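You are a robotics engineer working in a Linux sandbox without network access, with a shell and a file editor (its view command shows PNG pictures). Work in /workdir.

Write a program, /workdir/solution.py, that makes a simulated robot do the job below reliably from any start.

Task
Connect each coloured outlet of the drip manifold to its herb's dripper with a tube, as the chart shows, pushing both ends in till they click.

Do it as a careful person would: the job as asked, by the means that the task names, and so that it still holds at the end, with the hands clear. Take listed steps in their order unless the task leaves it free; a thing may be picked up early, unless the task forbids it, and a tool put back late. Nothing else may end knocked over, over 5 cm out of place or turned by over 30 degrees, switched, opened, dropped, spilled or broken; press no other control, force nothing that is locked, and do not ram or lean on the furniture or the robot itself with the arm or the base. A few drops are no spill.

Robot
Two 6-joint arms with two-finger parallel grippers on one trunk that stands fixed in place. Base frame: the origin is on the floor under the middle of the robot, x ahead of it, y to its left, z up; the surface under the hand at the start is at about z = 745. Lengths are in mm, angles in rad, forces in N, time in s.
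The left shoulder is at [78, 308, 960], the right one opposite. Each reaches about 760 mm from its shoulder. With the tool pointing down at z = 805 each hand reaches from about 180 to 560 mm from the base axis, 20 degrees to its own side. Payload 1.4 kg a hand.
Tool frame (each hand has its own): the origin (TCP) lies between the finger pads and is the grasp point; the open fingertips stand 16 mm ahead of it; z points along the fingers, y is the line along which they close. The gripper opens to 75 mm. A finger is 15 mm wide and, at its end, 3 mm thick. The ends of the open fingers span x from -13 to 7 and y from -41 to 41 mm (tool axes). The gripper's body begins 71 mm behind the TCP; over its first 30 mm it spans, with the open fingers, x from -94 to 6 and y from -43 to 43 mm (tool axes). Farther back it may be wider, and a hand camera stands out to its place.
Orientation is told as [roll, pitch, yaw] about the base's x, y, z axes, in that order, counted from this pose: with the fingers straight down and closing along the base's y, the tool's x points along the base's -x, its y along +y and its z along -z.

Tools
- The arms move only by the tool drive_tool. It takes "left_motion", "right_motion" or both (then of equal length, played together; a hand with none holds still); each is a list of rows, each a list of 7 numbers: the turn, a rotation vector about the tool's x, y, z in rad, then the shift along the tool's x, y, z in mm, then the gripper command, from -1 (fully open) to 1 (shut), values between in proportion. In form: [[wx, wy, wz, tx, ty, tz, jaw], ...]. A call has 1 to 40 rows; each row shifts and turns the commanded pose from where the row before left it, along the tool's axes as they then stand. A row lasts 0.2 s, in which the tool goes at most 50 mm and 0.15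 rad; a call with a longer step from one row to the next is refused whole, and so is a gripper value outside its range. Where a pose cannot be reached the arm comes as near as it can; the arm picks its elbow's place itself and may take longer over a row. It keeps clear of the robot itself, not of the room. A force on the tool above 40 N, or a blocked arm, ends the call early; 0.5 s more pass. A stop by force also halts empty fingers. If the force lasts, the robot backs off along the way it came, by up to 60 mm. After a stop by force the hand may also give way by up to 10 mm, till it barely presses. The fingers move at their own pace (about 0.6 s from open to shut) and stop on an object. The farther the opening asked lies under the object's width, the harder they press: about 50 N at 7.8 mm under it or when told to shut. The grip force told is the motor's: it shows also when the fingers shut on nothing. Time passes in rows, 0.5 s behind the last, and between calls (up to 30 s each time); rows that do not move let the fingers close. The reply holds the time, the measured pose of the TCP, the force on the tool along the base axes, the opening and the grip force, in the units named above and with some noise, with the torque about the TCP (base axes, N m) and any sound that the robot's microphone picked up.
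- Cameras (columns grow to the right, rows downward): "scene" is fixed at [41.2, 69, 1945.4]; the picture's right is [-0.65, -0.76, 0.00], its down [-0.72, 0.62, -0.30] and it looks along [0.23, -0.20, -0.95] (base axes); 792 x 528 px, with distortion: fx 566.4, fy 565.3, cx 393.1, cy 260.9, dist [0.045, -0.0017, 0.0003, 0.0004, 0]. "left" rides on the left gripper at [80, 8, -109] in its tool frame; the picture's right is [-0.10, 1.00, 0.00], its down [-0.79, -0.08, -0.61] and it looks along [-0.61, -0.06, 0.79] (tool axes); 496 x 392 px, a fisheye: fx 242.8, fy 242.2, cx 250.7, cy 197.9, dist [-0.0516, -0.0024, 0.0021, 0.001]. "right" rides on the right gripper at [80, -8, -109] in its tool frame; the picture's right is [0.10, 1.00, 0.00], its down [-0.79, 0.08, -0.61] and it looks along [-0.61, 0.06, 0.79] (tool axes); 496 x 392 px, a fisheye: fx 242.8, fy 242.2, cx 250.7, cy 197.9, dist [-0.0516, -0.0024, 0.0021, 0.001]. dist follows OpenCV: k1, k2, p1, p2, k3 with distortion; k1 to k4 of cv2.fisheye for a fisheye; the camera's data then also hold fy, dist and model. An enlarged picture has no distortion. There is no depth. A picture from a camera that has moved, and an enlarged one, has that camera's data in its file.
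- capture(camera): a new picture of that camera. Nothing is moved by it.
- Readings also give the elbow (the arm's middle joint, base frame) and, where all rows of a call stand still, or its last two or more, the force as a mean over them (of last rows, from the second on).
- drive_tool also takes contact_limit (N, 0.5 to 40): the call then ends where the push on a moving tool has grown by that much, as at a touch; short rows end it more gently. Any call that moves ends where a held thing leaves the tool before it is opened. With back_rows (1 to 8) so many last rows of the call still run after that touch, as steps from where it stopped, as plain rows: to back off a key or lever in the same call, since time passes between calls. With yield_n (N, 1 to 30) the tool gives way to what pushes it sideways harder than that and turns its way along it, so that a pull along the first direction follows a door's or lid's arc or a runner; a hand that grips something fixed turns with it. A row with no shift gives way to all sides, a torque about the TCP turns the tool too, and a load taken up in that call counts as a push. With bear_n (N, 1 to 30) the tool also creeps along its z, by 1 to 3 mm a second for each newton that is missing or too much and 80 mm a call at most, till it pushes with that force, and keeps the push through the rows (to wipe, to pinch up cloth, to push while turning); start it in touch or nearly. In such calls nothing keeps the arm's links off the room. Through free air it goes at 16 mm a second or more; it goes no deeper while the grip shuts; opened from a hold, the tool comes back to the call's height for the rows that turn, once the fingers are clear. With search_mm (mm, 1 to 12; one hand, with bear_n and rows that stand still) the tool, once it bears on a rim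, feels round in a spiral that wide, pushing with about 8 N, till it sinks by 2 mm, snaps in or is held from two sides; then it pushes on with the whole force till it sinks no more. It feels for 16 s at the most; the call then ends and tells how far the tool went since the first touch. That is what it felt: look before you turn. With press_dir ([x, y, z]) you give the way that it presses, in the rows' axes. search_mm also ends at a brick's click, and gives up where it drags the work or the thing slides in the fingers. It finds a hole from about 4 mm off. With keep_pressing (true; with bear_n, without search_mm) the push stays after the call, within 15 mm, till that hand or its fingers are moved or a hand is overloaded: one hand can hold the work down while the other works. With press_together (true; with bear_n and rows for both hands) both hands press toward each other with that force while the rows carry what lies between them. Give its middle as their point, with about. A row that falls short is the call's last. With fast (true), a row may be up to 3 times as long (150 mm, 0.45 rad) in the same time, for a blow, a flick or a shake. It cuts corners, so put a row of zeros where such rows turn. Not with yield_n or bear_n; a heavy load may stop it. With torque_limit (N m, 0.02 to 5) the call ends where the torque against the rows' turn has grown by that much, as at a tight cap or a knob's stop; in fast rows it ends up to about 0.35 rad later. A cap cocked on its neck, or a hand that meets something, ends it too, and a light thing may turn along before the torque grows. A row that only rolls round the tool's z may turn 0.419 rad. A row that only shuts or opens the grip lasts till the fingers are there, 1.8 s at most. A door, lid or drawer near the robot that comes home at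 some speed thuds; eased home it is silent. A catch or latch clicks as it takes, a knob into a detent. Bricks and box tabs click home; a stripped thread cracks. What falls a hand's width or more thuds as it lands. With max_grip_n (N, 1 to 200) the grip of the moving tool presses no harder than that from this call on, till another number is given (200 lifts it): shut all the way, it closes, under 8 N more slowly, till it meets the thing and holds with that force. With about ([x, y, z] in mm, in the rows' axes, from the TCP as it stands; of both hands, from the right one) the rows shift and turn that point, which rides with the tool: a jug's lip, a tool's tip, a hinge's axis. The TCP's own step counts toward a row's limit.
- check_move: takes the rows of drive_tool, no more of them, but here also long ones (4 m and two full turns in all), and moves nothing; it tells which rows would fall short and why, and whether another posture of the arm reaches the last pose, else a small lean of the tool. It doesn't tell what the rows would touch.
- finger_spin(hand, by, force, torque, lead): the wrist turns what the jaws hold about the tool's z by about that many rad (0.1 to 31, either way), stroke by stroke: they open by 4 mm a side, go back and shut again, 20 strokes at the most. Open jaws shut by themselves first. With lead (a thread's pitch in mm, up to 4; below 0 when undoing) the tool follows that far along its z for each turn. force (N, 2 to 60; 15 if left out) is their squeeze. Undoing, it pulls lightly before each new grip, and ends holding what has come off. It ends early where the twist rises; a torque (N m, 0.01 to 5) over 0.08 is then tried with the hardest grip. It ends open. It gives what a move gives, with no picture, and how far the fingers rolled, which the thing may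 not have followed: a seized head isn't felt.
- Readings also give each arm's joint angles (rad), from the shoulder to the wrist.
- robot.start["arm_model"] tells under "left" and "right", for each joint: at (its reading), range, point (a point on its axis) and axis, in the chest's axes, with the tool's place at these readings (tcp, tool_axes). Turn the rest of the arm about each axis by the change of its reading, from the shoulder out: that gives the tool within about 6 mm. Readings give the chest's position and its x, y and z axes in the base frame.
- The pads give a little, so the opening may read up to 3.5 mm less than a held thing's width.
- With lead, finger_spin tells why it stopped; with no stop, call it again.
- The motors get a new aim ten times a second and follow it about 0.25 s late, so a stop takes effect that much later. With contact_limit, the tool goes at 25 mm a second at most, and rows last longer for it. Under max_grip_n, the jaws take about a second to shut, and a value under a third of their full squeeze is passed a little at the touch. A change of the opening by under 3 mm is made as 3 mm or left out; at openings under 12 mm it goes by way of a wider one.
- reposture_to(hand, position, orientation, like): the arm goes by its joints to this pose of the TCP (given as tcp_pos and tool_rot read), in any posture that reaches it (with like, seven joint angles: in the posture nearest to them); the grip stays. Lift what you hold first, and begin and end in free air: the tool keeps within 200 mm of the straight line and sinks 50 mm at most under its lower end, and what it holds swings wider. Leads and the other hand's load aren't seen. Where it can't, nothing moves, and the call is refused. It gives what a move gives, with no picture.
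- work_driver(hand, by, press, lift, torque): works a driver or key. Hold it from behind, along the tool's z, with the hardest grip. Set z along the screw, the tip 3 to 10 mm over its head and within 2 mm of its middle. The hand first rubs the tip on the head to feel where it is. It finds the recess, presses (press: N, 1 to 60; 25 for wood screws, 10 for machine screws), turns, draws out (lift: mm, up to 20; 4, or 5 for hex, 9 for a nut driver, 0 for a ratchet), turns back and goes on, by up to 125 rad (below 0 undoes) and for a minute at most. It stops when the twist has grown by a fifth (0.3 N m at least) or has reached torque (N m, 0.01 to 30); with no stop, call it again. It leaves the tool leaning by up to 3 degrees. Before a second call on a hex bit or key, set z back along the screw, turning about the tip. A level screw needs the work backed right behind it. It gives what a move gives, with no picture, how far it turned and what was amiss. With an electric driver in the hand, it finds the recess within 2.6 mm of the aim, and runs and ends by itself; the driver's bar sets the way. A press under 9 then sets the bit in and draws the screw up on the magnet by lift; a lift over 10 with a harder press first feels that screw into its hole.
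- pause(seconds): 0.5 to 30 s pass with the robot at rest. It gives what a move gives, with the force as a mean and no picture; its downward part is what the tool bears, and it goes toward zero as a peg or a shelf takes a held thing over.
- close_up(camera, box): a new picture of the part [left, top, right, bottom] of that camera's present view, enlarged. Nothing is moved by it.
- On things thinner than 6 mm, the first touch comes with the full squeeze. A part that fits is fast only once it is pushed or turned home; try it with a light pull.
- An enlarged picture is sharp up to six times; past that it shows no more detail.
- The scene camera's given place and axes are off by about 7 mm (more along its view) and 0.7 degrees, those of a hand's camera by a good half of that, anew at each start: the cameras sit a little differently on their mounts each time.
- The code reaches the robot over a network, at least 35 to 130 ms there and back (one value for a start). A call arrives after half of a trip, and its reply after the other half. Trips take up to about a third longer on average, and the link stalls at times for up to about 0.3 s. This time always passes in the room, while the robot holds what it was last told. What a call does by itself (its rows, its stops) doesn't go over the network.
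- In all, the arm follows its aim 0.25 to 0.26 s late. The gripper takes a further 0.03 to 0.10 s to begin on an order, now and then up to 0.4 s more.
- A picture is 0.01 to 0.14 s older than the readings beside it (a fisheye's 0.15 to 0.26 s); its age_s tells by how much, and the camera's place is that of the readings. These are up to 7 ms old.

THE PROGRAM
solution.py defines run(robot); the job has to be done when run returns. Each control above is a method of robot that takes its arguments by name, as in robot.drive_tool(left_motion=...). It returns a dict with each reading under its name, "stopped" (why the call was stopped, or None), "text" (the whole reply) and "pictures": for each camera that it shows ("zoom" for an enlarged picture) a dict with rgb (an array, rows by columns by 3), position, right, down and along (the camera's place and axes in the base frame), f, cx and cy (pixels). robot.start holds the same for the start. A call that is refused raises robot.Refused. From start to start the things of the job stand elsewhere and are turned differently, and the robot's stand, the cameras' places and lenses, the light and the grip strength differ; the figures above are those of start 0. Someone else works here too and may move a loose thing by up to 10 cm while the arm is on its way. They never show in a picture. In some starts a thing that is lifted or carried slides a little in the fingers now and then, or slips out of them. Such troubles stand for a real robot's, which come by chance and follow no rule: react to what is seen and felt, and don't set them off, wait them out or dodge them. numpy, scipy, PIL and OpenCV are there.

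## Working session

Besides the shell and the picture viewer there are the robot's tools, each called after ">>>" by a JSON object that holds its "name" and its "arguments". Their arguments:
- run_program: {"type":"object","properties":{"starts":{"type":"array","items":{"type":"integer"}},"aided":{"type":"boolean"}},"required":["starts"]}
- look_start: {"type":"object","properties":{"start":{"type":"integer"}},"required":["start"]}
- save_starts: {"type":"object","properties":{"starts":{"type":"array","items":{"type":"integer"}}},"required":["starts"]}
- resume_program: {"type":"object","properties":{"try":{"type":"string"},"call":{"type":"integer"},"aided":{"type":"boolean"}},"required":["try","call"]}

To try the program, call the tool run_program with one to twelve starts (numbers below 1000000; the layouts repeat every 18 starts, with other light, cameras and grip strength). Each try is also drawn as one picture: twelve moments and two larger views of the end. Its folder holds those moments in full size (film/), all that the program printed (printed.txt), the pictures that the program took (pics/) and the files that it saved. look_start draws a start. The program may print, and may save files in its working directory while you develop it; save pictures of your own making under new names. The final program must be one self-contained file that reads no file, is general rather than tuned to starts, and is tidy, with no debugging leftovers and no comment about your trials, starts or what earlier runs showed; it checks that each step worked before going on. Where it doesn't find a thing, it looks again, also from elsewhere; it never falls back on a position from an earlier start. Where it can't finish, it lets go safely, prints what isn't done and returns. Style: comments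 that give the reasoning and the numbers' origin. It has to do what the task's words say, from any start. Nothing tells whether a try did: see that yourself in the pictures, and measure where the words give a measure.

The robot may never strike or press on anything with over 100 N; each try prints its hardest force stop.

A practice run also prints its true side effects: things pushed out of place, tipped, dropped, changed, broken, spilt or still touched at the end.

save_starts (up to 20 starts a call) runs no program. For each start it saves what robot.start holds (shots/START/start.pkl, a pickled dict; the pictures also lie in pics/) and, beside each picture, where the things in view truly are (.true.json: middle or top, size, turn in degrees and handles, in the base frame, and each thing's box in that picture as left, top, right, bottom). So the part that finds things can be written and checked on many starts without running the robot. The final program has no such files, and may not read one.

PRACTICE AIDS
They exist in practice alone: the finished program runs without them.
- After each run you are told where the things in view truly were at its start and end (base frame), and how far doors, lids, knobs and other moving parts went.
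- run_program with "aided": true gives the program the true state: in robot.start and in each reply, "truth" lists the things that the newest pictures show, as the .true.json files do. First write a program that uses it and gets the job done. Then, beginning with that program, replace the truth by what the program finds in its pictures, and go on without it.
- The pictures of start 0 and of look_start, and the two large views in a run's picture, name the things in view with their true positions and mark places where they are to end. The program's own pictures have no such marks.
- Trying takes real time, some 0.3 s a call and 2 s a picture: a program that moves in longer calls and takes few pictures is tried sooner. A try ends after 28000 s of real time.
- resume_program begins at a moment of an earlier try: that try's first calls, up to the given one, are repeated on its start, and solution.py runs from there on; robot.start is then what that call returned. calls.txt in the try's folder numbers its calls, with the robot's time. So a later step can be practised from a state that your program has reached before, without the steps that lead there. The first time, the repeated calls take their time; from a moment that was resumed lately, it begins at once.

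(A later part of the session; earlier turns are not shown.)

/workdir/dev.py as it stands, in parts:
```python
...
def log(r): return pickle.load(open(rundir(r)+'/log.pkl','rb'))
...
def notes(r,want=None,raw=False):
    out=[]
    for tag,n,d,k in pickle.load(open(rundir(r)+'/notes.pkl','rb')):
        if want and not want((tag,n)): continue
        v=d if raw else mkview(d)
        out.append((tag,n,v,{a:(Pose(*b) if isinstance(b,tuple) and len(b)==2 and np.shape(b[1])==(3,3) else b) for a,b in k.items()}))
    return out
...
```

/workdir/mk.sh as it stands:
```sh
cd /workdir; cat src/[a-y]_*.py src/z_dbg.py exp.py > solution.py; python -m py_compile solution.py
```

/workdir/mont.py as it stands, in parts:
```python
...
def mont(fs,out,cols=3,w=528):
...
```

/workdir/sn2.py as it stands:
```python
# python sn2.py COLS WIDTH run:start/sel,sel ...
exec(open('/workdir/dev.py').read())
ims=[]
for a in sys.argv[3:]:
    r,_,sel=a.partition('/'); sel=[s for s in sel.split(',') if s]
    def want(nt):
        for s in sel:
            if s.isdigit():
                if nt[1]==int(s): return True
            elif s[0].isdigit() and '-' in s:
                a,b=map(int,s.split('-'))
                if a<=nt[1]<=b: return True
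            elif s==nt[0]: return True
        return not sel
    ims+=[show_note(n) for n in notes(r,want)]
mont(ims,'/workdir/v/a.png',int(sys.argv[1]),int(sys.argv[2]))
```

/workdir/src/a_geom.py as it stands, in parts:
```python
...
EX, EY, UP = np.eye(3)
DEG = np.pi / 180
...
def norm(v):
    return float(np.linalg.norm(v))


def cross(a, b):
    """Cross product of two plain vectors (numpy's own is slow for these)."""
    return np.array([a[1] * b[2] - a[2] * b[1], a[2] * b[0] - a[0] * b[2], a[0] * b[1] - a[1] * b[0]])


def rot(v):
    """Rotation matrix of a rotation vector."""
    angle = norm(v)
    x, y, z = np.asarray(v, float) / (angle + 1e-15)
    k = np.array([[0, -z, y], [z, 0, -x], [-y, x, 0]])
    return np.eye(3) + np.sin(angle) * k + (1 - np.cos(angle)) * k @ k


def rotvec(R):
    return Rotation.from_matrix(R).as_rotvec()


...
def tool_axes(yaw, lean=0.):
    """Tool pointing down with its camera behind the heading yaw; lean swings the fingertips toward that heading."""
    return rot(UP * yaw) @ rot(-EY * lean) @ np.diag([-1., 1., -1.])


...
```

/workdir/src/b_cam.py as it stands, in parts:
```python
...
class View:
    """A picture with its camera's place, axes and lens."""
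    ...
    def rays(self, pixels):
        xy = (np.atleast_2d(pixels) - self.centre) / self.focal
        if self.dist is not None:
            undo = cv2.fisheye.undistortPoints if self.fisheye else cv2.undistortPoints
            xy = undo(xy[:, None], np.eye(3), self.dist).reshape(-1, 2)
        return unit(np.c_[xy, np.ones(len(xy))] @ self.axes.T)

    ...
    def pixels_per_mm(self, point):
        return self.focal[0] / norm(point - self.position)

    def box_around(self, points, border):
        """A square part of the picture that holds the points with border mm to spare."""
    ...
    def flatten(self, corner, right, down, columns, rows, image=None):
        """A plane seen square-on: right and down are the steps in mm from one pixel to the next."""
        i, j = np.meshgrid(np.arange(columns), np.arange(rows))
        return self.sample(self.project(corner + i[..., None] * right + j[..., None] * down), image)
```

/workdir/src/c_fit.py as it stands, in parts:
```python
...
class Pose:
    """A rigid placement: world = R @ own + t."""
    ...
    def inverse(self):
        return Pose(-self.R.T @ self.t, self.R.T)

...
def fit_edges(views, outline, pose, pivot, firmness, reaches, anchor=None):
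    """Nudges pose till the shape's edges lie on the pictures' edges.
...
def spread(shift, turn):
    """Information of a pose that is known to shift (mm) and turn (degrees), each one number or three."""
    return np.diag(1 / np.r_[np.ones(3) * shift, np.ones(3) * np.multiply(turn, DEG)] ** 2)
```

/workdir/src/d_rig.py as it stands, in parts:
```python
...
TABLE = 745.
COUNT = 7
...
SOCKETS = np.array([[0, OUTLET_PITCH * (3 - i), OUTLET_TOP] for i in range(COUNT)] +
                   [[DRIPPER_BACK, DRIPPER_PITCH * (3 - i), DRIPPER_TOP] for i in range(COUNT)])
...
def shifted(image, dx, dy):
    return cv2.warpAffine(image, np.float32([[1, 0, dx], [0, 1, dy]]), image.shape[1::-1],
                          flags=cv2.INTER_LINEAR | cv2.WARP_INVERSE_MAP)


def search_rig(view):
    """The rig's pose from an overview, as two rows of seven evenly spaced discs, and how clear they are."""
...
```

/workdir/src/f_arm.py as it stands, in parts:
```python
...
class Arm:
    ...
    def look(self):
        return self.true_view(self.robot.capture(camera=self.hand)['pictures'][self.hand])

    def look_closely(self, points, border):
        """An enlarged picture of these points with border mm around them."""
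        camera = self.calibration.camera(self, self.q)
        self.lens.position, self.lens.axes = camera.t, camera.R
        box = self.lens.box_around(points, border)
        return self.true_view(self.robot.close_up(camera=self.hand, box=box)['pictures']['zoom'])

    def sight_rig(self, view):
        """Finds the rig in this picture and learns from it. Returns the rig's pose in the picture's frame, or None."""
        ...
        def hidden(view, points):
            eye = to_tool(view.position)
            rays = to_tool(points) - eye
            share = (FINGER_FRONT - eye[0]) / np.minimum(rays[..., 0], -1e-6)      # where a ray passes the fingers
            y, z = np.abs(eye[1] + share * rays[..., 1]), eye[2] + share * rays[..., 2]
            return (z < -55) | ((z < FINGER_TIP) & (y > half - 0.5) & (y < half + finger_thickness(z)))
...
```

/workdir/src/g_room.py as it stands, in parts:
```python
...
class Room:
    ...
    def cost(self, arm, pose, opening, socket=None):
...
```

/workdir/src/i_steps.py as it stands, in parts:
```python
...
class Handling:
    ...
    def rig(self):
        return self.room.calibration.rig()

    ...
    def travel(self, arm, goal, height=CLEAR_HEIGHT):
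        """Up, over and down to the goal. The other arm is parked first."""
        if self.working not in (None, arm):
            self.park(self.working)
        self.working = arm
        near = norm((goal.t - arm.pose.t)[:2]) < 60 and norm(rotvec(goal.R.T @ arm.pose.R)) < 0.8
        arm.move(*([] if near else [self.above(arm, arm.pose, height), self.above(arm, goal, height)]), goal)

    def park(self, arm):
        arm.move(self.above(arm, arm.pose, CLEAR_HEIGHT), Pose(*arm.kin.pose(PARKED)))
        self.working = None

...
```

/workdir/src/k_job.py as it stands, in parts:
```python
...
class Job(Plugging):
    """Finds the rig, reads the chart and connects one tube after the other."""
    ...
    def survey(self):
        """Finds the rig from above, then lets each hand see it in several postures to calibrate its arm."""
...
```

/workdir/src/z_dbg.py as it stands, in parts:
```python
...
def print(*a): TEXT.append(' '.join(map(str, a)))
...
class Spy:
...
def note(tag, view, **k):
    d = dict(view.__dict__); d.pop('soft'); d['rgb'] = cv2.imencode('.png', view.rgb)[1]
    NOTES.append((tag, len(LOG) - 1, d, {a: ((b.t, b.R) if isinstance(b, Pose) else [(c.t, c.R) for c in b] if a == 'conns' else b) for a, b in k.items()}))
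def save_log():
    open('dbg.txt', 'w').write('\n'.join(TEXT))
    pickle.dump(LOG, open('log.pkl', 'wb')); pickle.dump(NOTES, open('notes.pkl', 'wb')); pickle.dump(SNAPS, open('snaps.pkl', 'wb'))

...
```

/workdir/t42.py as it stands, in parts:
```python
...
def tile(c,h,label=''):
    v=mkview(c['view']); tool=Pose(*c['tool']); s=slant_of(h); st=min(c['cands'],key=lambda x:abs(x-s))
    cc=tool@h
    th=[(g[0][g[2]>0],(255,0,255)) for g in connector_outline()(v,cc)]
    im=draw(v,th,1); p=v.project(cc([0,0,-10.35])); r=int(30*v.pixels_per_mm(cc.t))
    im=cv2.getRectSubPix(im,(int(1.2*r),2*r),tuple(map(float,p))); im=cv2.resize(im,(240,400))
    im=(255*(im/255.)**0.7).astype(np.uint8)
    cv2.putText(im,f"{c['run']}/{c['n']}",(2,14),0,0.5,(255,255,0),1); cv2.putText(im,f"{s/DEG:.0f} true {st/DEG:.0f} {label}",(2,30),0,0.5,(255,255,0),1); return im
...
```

View /workdir/v/b.png

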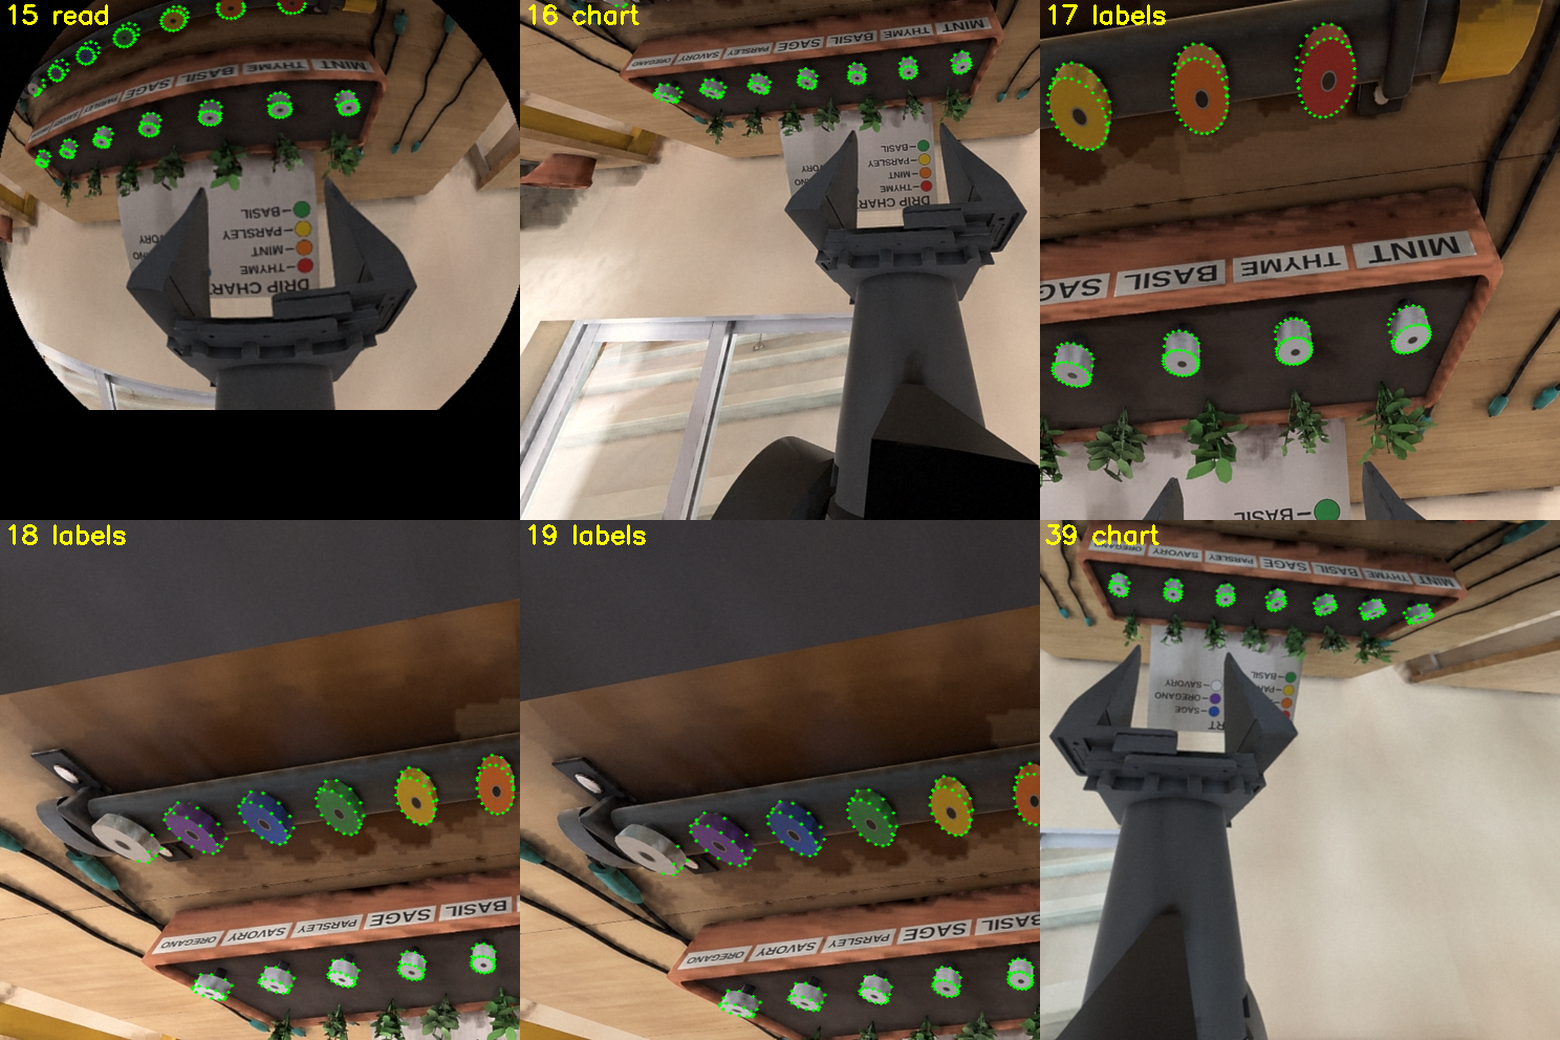

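View /workdir/v/a.png

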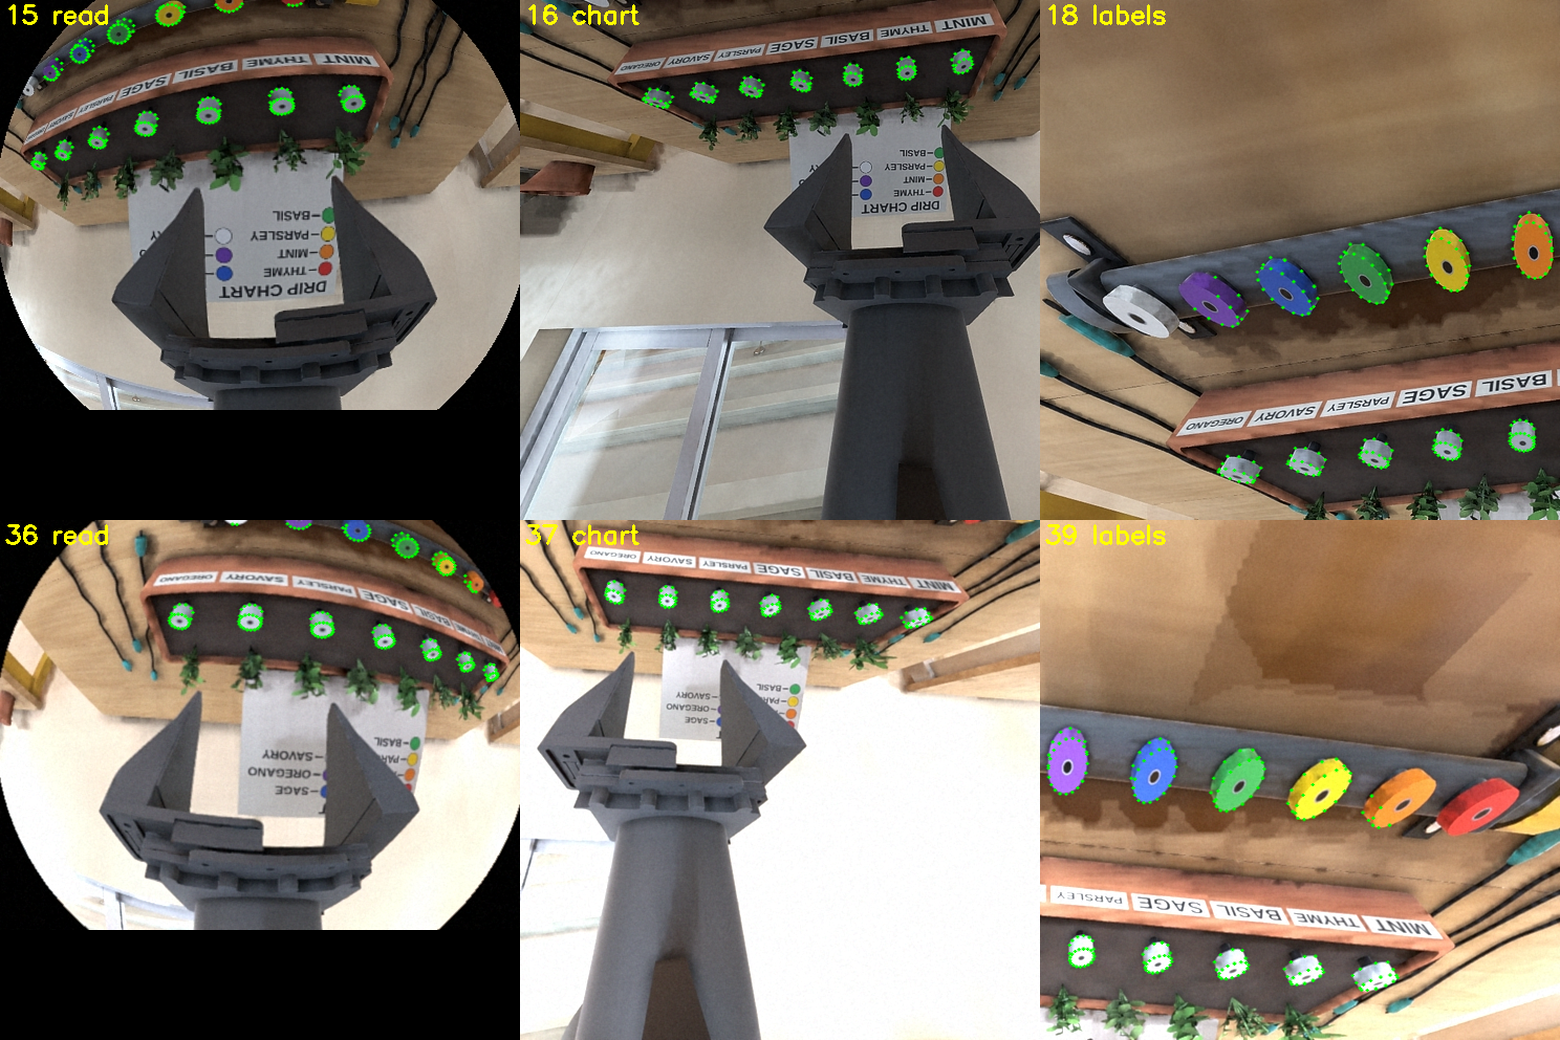

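```bash
cd /workdir && cp exp.py exp_full.py && cat > exp.py <<'E'
MAX_TROUBLES=8
def run(robot):
    robot=Spy(robot); J=None
    try:
        J=robot.job=Job(robot); J.look_for_loose=lambda p: None
        del J.look_for_loose
        def extra(places):
            side=1 if places[0][1]>0 else -1; arm=J.arms[int(side<0)]
            sc=View(robot.capture(camera='scene')['pictures']['scene'])
            if side>0: pass
            for y,x,z,yaw,lean in ((60,190,300,-15,70),(130,60,200,0,20)):
                poses=(Pose(J.rig([x,side*(y+out),z]),tool_axes(side*(yaw*DEG)-side*np.arctan2(out,330)*(lean>50),lean*DEG)) for out in np.arange(0,400,25))
                pose=next((p for p in poses if J.room.cost(arm,p,75.)<0.5),None)
                if pose:
                    J.travel(arm,pose,TABLE+200); v=arm.look(); r=arm.sight_rig(v); note('read',v,rig=r or J.rig)
                    if lean>50: note('chart',arm.look_closely(J.rig([[370,-150,100],[370,150,100],[370,0,300]]),10),rig=J.rig)
                    else:
                        for yy in (150,0): note('labels',arm.look_closely(J.rig([[72,side*(yy-110),60],[72,side*(yy+110),60]]),10),rig=J.rig)
            if side<0:
                J.park(arm); sc=View(robot.capture(camera='scene')['pictures']['scene'])
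                note('scene',sc,rig=search_rig(sc)[0])
                note('scz',View(robot.close_up(camera='scene',box=sc.box_around(J.rig([[370,-150,100],[370,150,100],[370,0,300]]),10))['pictures']['zoom']),rig=search_rig(sc)[0])
        J.look_for_loose=extra
        robot.job=None
        J.survey()
    except Enough: pass
    finally: save_log()
E
sh mk.sh
```

```text
(no output)
```

>>> {"name": "run_program", "arguments": {"starts": [7,6,11,21], "aided": true}}

```text
start 7: the program ran to its end; ended at 74 s after 41 calls; force stops 0; side effects: none; picture: runs/038_start7/film.png
truly, at the start (base frame, mm): drip tube middle [458.0, 89.0, 749.0]; tube connector middle [302.0, 54.0, 752.0], turned -77.0 degrees; tube connector middle [615.0, 124.0, 752.0], turned -77.0 degrees; drip tube middle [479.0, -575.0, 749.0]; tube connector middle [322.0, -543.0, 752.0], turned -102.0 degrees; tube connector middle [635.0, -608.0, 752.0], turned -102.0 degrees; drip tube middle [375.0, 132.0, 749.0]; tube connector middle [217.0, 118.0, 752.0], turned -91.0 degrees; tube connector middle [530.0, 170.0, 752.0], turned -73.0 degrees; drip tube middle [375.0, -606.0, 749.0]; tube connector middle [215.0, -599.0, 752.0], turned -92.0 degrees; tube connector middle [535.0, -613.0, 752.0], turned -93.0 degrees; drip tube middle [456.0, 175.0, 749.0]; tube connector middle [301.0, 137.0, 752.0], turned -77.0 degrees; tube connector middle [612.0, 211.0, 752.0], turned -76.0 degrees; drip tube middle [438.0, -673.0, 749.0]
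truly, at the end (base frame, mm): drip tube middle [458.0, 89.0, 749.0]; tube connector middle [302.0, 54.0, 752.0], turned -77.0 degrees; tube connector middle [615.0, 124.0, 752.0], turned -77.0 degrees; drip tube middle [479.0, -575.0, 749.0]; tube connector middle [322.0, -543.0, 752.0], turned -102.0 degrees; tube connector middle [635.0, -608.0, 752.0], turned -102.0 degrees; drip tube middle [375.0, 132.0, 749.0]; tube connector middle [217.0, 118.0, 752.0], turned -91.0 degrees; tube connector middle [530.0, 170.0, 752.0], turned -73.0 degrees; drip tube middle [375.0, -606.0, 749.0]; tube connector middle [215.0, -599.0, 752.0], turned -92.0 degrees; tube connector middle [535.0, -613.0, 752.0], turned -93.0 degrees; drip tube middle [456.0, 175.0, 749.0]; tube connector middle [301.0, 137.0, 752.0], turned -77.0 degrees; tube connector middle [612.0, 211.0, 752.0], turned -76.0 degrees; drip tube middle [438.0, -673.0, 749.0]

start 6: the program ran to its end; ended at 83 s after 43 calls; force stops 0; side effects: none; picture: runs/038_start6/film.png
truly, at the start (base frame, mm): drip tube middle [478.0, 364.0, 749.0]; tube connector middle [318.0, 360.0, 752.0], turned -89.0 degrees; tube connector middle [638.0, 367.0, 752.0], turned -89.0 degrees; drip tube middle [556.0, -234.0, 749.0]; tube connector middle [396.0, -226.0, 752.0], turned -94.0 degrees; tube connector middle [716.0, -240.0, 752.0], turned -93.0 degrees; drip tube middle [465.0, 410.0, 749.0]; tube connector middle [305.0, 415.0, 752.0], turned -92.0 degrees; tube connector middle [625.0, 407.0, 752.0], turned -92.0 degrees; drip tube middle [562.0, -324.0, 749.0]; tube connector middle [402.0, -322.0, 752.0], turned -91.0 degrees; tube connector middle [723.0, -326.0, 752.0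], turned -91.0 degrees; drip tube middle [525.0, 428.0, 749.0]; tube connector middle [365.0, 424.0, 752.0], turned -90.0 degrees; tube connector middle [685.0, 430.0, 752.0], turned -89.0 degrees; drip tube middle [518.0, -387.0, 749.0]
truly, at the end (base frame, mm): drip tube middle [478.0, 364.0, 749.0]; tube connector middle [318.0, 360.0, 752.0], turned -89.0 degrees; tube connector middle [638.0, 367.0, 752.0], turned -89.0 degrees; drip tube middle [556.0, -234.0, 749.0]; tube connector middle [396.0, -226.0, 752.0], turned -94.0 degrees; tube connector middle [716.0, -240.0, 752.0], turned -93.0 degrees; drip tube middle [465.0, 410.0, 749.0]; tube connector middle [305.0, 415.0, 752.0], turned -92.0 degrees; tube connector middle [625.0, 407.0, 752.0], turned -92.0 degrees; drip tube middle [562.0, -324.0, 749.0]; tube connector middle [402.0, -322.0, 752.0], turned -91.0 degrees; tube connector middle [723.0, -326.0, 752.0], turned -91.0 degrees; drip tube middle [525.0, 428.0, 749.0]; tube connector middle [365.0, 424.0, 752.0], turned -90.0 degrees; tube connector middle [685.0, 430.0, 752.0], turned -89.0 degrees; drip tube middle [518.0, -387.0, 749.0]

start 11: the program ran to its end; ended at 80 s after 43 calls; force stops 0; side effects: none; picture: runs/038_start11/film.png
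truly, at the start (base frame, mm): drip tube middle [416.0, 214.0, 749.0]; tube connector middle [256.0, 211.0, 752.0], turned -89.0 degrees; tube connector middle [576.0, 216.0, 752.0], turned -89.0 degrees; drip tube middle [403.0, -446.0, 749.0]; tube connector middle [258.0, -381.0, 752.0], turned -119.0 degrees; tube connector middle [557.0, -482.0, 752.0], turned -98.0 degrees; drip tube middle [340.0, 186.0, 749.0]; tube connector middle [180.0, 183.0, 752.0], turned -89.0 degrees; tube connector middle [500.0, 190.0, 752.0], turned -89.0 degrees; drip tube middle [378.0, -391.0, 751.0]; tube connector middle [220.0, -418.0, 752.0], turned 97.0 degrees; tube connector middle [532.0, -351.0, 753.0], turned 108.0 degrees; drip tube middle [391.0, 295.0, 749.0]; tube connector middle [231.0, 291.0, 752.0], turned -89.0 degrees; tube connector middle [551.0, 298.0, 752.0], turned -89.0 degrees; drip tube middle [370.0, -506.0, 749.0]
truly, at the end (base frame, mm): drip tube middle [416.0, 214.0, 749.0]; tube connector middle [256.0, 211.0, 752.0], turned -89.0 degrees; tube connector middle [576.0, 216.0, 752.0], turned -89.0 degrees; drip tube middle [403.0, -446.0, 749.0]; tube connector middle [258.0, -381.0, 752.0], turned -119.0 degrees; tube connector middle [557.0, -482.0, 752.0], turned -98.0 degrees; drip tube middle [340.0, 186.0, 749.0]; tube connector middle [180.0, 183.0, 752.0], turned -89.0 degrees; tube connector middle [500.0, 190.0, 752.0], turned -89.0 degrees; drip tube middle [378.0, -391.0, 751.0]; tube connector middle [220.0, -418.0, 752.0], turned 97.0 degrees; tube connector middle [532.0, -351.0, 753.0], turned 108.0 degrees; drip tube middle [391.0, 295.0, 749.0]; tube connector middle [231.0, 291.0, 752.0], turned -89.0 degrees; tube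 connector middle [551.0, 298.0, 752.0], turned -89.0 degrees; drip tube middle [370.0, -506.0, 749.0]

start 21: the program ran to its end; ended at 81 s after 43 calls; force stops 0; side effects: none; picture: runs/038_start21/film.png
truly, at the start (base frame, mm): drip tube middle [464.0, 119.0, 749.0]; tube connector middle [304.0, 117.0, 752.0], turned -89.0 degrees; tube connector middle [624.0, 120.0, 752.0], turned -89.0 degrees; drip tube middle [438.0, -507.0, 751.0]; tube connector middle [278.0, -500.0, 752.0], turned -92.0 degrees; tube connector middle [597.0, -499.0, 752.0], turned -86.0 degrees; drip tube middle [458.0, 157.0, 749.0]; tube connector middle [298.0, 158.0, 752.0], turned -90.0 degrees; tube connector middle [618.0, 157.0, 752.0], turned -90.0 degrees; drip tube middle [509.0, -544.0, 749.0]; tube connector middle [353.0, -578.0, 752.0], turned -78.0 degrees; tube connector middle [666.0, -511.0, 752.0], turned -78.0 degrees; drip tube middle [418.0, 202.0, 749.0]; tube connector middle [258.0, 196.0, 752.0], turned -88.0 degrees; tube connector middle [578.0, 207.0, 752.0], turned -88.0 degrees; drip tube middle [429.0, -624.0, 749.0]
truly, at the end (base frame, mm): drip tube middle [464.0, 119.0, 749.0]; tube connector middle [304.0, 117.0, 752.0], turned -89.0 degrees; tube connector middle [624.0, 120.0, 752.0], turned -89.0 degrees; drip tube middle [438.0, -507.0, 751.0]; tube connector middle [278.0, -500.0, 752.0], turned -92.0 degrees; tube connector middle [597.0, -499.0, 752.0], turned -86.0 degrees; drip tube middle [458.0, 157.0, 749.0]; tube connector middle [298.0, 158.0, 752.0], turned -90.0 degrees; tube connector middle [618.0, 157.0, 752.0], turned -90.0 degrees; drip tube middle [509.0, -544.0, 749.0]; tube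 connector middle [353.0, -578.0, 752.0], turned -78.0 degrees; tube connector middle [666.0, -511.0, 752.0], turned -78.0 degrees; drip tube middle [418.0, 202.0, 749.0]; tube connector middle [258.0, 196.0, 752.0], turned -88.0 degrees; tube connector middle [578.0, 207.0, 752.0], turned -88.0 degrees; drip tube middle [429.0, -624.0, 749.0]
```

```bash
cd /workdir; python sn2.py 4 400 38:7/chart,scz 38:6/chart,scz 38:11/chart,scz 38:21/chart,scz
```

```text
(no output)
```

View /workdir/v/a.png

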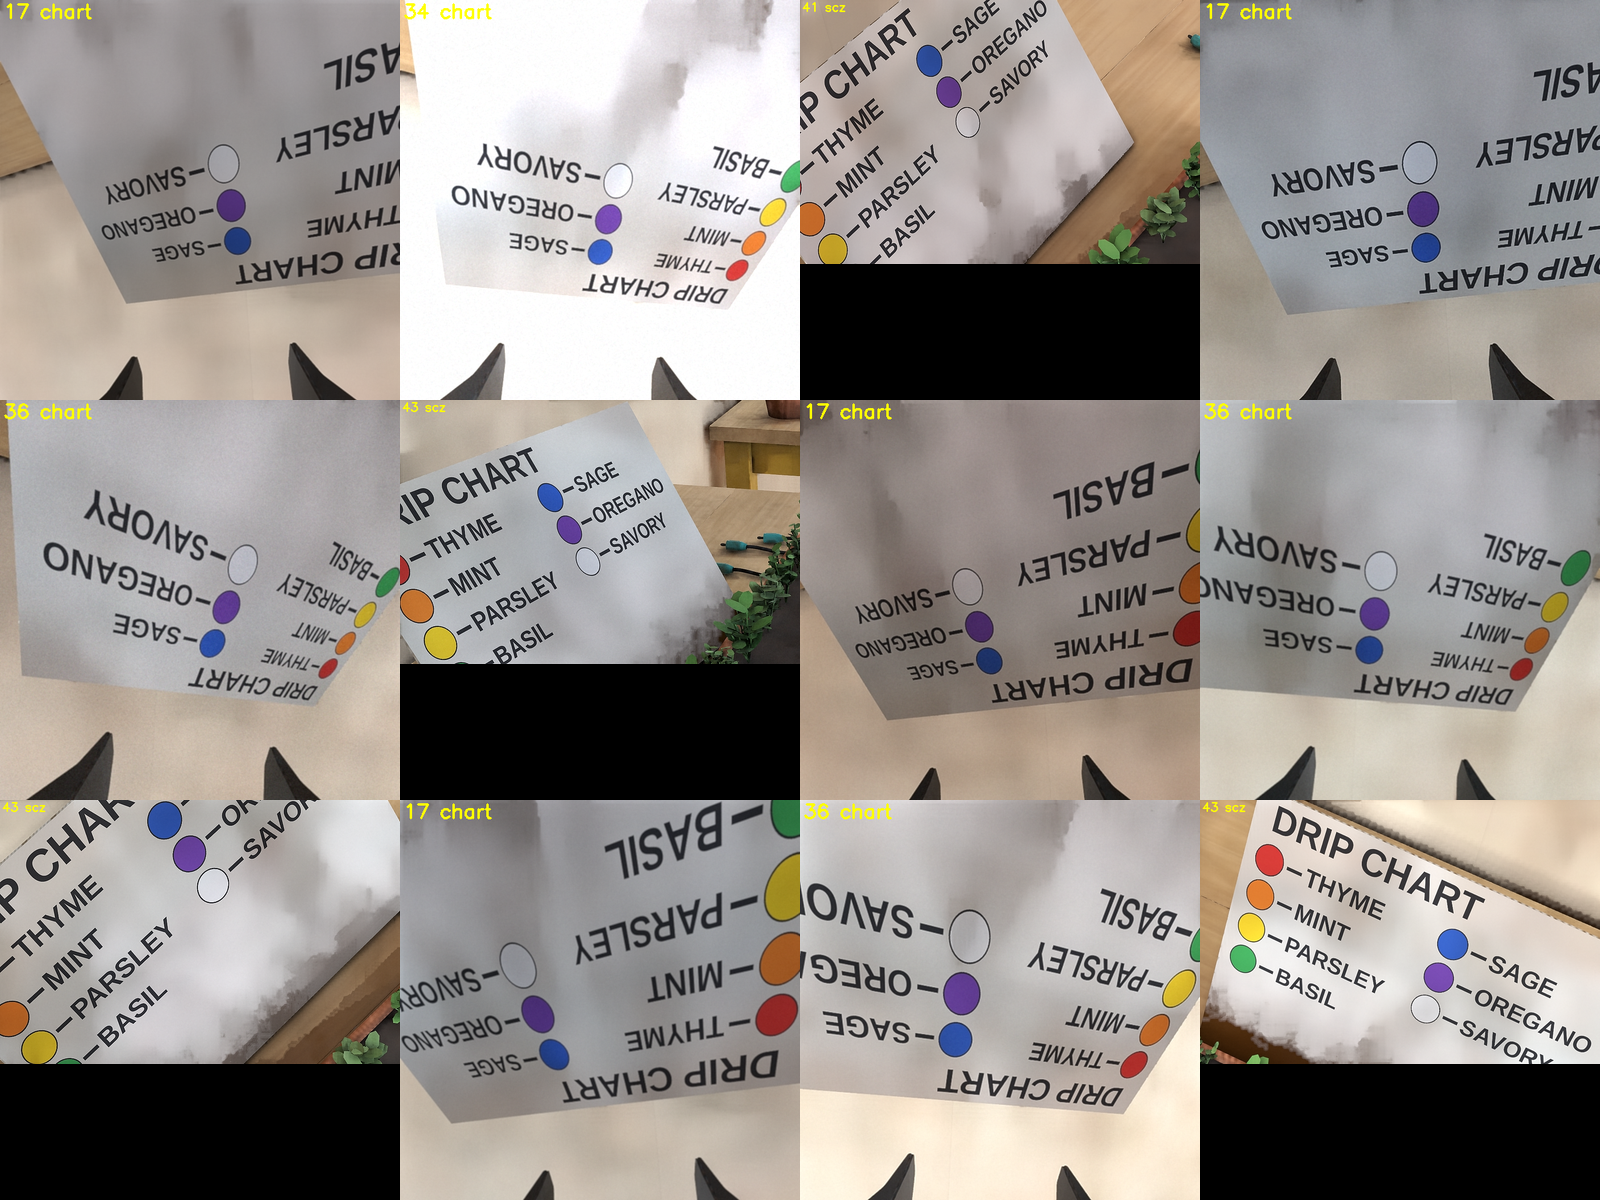

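```bash
cd /workdir && cat > t60.py <<'E'
exec(open('/workdir/dev.py').read())
HUES={'red':0,'orange':13,'yellow':24,'green':66,'blue':111,'purple':136}
def dots(v):
    hsv=cv2.cvtColor(np.clip(v.soft,0,255).astype(np.uint8),cv2.COLOR_RGB2HSV).astype(int); out={}
    for nm,h in HUES.items():
        m=((np.abs((hsv[...,0]-h+90)%180-90)<(6 if h<30 else 12))&(hsv[...,1]>120)&(hsv[...,2]>50)).astype(np.uint8)
        n,l,st,c=cv2.connectedComponentsWithStats(m)
        ks=[k for k in range(1,n) if st[k,4]>150 and st[k,4]>0.55*st[k,2]*st[k,3] and st[k,0]>0 and st[k,1]>0 and st[k,0]+st[k,2]<v.size[0] and st[k,1]+st[k,3]<v.size[1] and st[k,4]<8000]
        if ks: out[nm]=c[max(ks,key=lambda k:st[k,4])]
    return out
for s in (7,6,11,21):
    N=notes(f'38:{s}',lambda x:x[0] in('chart','scz')); rays={}
    for tag,n,v,k in N:
        inv=k['rig'].inverse()
        for nm,p in dots(v).items(): rays.setdefault(nm,[]).append((inv(v.position),inv.R@v.rays(p)[0]))
    for nm,R in rays.items():
        if len(R)>1:
            A=sum(np.eye(3)-np.outer(d,d) for o,d in R); b=sum((np.eye(3)-np.outer(d,d))@o for o,d in R); X=np.linalg.solve(A,b)
            print(s,nm,len(R),X,[round(norm(cross(X-o,d)),1) for o,d in R])
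E
python t60.py
```

```text
7 blue 3 [440.27  26.81 210.81] [1.7, 1.5, 1.7]
7 purple 3 [421.48  26.24 178.08] [1.9, 1.6, 1.6]
6 blue 3 [402.29  21.   212.88] [2.7, 1.9, 0.8]
6 purple 3 [383.91  25.35 180.42] [2.6, 1.8, 0.9]
6 yellow 2 [413.15 230.86 147.34] [1.5, 1.5]
11 blue 3 [409.12 -24.36 214.24] [1.7, 3.7, 3.1]
11 purple 3 [390.42 -24.71 182.39] [1.4, 3.5, 3.1]
21 red 3 [359.72 156.9  211.1 ] [4.6, 3.4, 4.3]
21 blue 3 [356.29 -46.85 212.95] [2.7, 1.8, 4.0]
21 purple 3 [337.1  -46.81 181.08] [2.7, 1.5, 3.8]
21 orange 2 [341.27 158.61 180.82] [2.8, 2.8]
21 yellow 2 [322.79 158.75 148.41] [2.7, 2.7]
```

```bash
cd /workdir && cat > src/e_read.py <<'E'


# ---------------------------------------------------------------- reading the chart

# The chart leans back by 30 degrees. Its own frame has the origin on the table under the middle between its top dots,
# and x away from the reader. Each dot is followed by a dash and a herb's name.
CHART_RIGHT, CHART_DOWN = -EY, -np.sin(30 * DEG) * EX - np.cos(30 * DEG) * UP
DOT_RADIUS, LINE_PITCH, NAME_FROM, NAME_TO = 15.5, 37.5, 41., 186.
DOTS = np.array([[0, 102.5 - 205 * (i // 4), 212.] + (i % 4) * LINE_PITCH * CHART_DOWN for i in range(COUNT)])
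LABEL_FRONT, LABEL_HEIGHT, LABEL_SIZE = 72., 59., (68., 17.)      # each label is on the planter before its dripper


def on_chart(radius, count):
    angles = np.arange(count) * 2 * np.pi / count
    return radius * (np.outer(np.cos(angles), CHART_RIGHT) + np.outer(np.sin(angles), CHART_DOWN))


def chart_outline(hidden):
    def outline(view, pose):
        ring = on_chart(DOT_RADIUS, 16)
        points = pose(np.vstack([dot + ring for dot in DOTS]))
        tangents = np.tile(np.roll(ring, 4, 0) / DOT_RADIUS, (COUNT, 1)) @ pose.R.T
        return [(points, tangents, 1. * ~hidden(view, points) if hidden else np.ones(len(points)), None)]
    return outline


def search_chart(view, rig):
    """The chart's pose somewhere behind the planter, as coloured dots on light paper, and how clear they are."""
    corner, cell = rig([240, -400, 0]), 3.

    def dot_likeness(height):
        at = lambda offsets: np.stack([np.log(view.flatten(corner + UP * height + offset, cell * EX, cell * EY, 130, 267) + 25)
                                       for offset in offsets])
        face, paper = at(on_chart(8, 5)), at(on_chart(23, 8)[1::2])
        rough = lambda samples: np.linalg.norm(samples - samples.mean(0), axis=3).mean(0)
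        step = paper.mean(0) - face.mean(0)
        return np.sqrt(np.clip(np.minimum(np.ptp(step, axis=2), step.max(2)) - 1.5 * rough(face) - 1.5 * rough(paper), 0, 1))

    maps, best = {height: dot_likeness(height) for height in set(DOTS[:, 2])}, (-np.inf, None)
    for yaw in np.arange(-30, 31, 1.5) * DEG:
        total = np.mean([shifted(maps[dot[2]], *(rot(UP * yaw) @ dot / cell)[:2]) for dot in DOTS], 0)
        j, i = np.unravel_index(total.argmax(), total.shape)
        if total[j, i] > best[0]:
            best = float(total[j, i]), Pose(corner + cell * np.array([i, j, 0]), rot(UP * yaw))
    return best[1], best[0]


def fit_chart(view, chart, hidden=None):
    middle = chart(DOTS.mean(0))
    reaches = np.array([7, 5, 3, 2, 1.5]) * view.pixels_per_mm(middle)
    return fit_edges([view], chart_outline(hidden), chart, middle, spread(10, 3), reaches)[:2]
E
cat > t61.py <<'E'
exec(open('/workdir/dev.py').read())
ims=[]
for s in (7,6,11,21):
    N=notes(f'38:{s}',lambda x:x[0] in('read','scene','labels'))
    for tag,n,v,k in N:
        if tag=='labels':
            if s in(7,11):
                im=v.flatten(k['rig']([72,280,95]),-0.5*k['rig'].R[:,1],-0.5*UP,1120,140).astype(np.uint8); 
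                for i in range(7): cv2.rectangle(im,(int(2*(280-SOCKETS[7+i,1]-34)),int(2*(95-59-8.5))),(int(2*(280-SOCKETS[7+i,1]+34)),int(2*(95-59+8.5))),(0,255,0),1)
                ims.append(im)
            continue
        t=time.time(); c,q=search_chart(v,k['rig']); c2,q2=fit_chart(v,c); r=k['rig'].inverse()@c2
        print(s,tag,n,round(q,2),round(q2,2),r.t,rotvec(r.R)/DEG,round(time.time()-t,1))
        if tag=='scene' or n==16: ims.append(v.flatten(c2(DOTS[0]-40*CHART_RIGHT-60*CHART_DOWN),c2.R@CHART_RIGHT*.5,c2.R@CHART_DOWN*.5,1120,420).astype(np.uint8))
mont([i for i in ims if len(i)>200],'v/a.png',2,800); mont([i for i in ims if len(i)<200],'v/b.png',1,1120)
E
python t61.py
```

```text
7 read 16 0.73 0.95 [427.3  123.7   -4.32] [-0.92  2.37  3.01] 0.2
7 read 19 0.11 0.52 [434.86 128.38  -3.58] [-0.35  0.39  0.11] 0.2
7 read 33 0.75 0.94 [437.91 131.05  -1.54] [-0.    0.22  2.41] 0.2
7 read 36 0.1 0.39 [421.76 118.33   1.9 ] [-0.13 -1.63 -4.77] 0.2
7 scene 40 0.78 0.94 [435.93 133.04   5.69] [ 0.02 -0.26  1.03] 0.2
6 read 16 0.77 0.96 [427.51 118.79   1.79] [ -0.22   0.59 -11.4 ] 0.2
6 read 19 0.36 0.86 [422.57 116.64  -1.94] [ -0.94  -0.93 -17.23] 0.2
6 read 35 0.68 0.94 [430.88 126.31  -1.05] [  0.76   0.43 -12.3 ] 0.2
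6 read 38 0.0 0.2 [ 240.35 -400.85    1.33] [ -0.7   -0.1  -29.15] 0.2
6 scene 42 0.79 0.93 [423.86 123.93   1.64] [ -0.42  -0.19 -13.41] 0.2
11 read 16 0.77 0.89 [408.87  73.81   0.92] [-0.82  0.94  1.24] 0.2
11 read 19 0.25 0.5 [407.98  83.68  -0.8 ] [ 1.17 -0.72  3.56] 0.2
11 read 35 0.74 0.95 [420.44  77.35   1.08] [0.13 0.48 1.51] 0.2
11 read 38 0.24 0.71 [406.63  74.91  -1.23] [-0.16 -0.44 -1.35] 0.2
11 scene 42 0.76 0.97 [410.87  76.89  -4.39] [-0.61 -0.09  0.31] 0.2
21 read 16 0.73 0.95 [351.47  47.76  -2.45] [-0.78  2.2  -0.02] 0.2
21 read 19 0.26 0.48 [347.9   52.5    1.45] [-0.56 -0.65 -3.62] 0.2
21 read 35 0.76 0.96 [364.17  56.35   0.83] [0.41 0.06 0.32] 0.2
21 read 38 0.4 0.75 [354.92  51.33  -0.33] [-0.23 -0.4  -2.67] 0.2
21 scene 42 0.74 0.89 [360.61  59.28  -2.78] [-0.42  0.03 -0.22] 0.2
```

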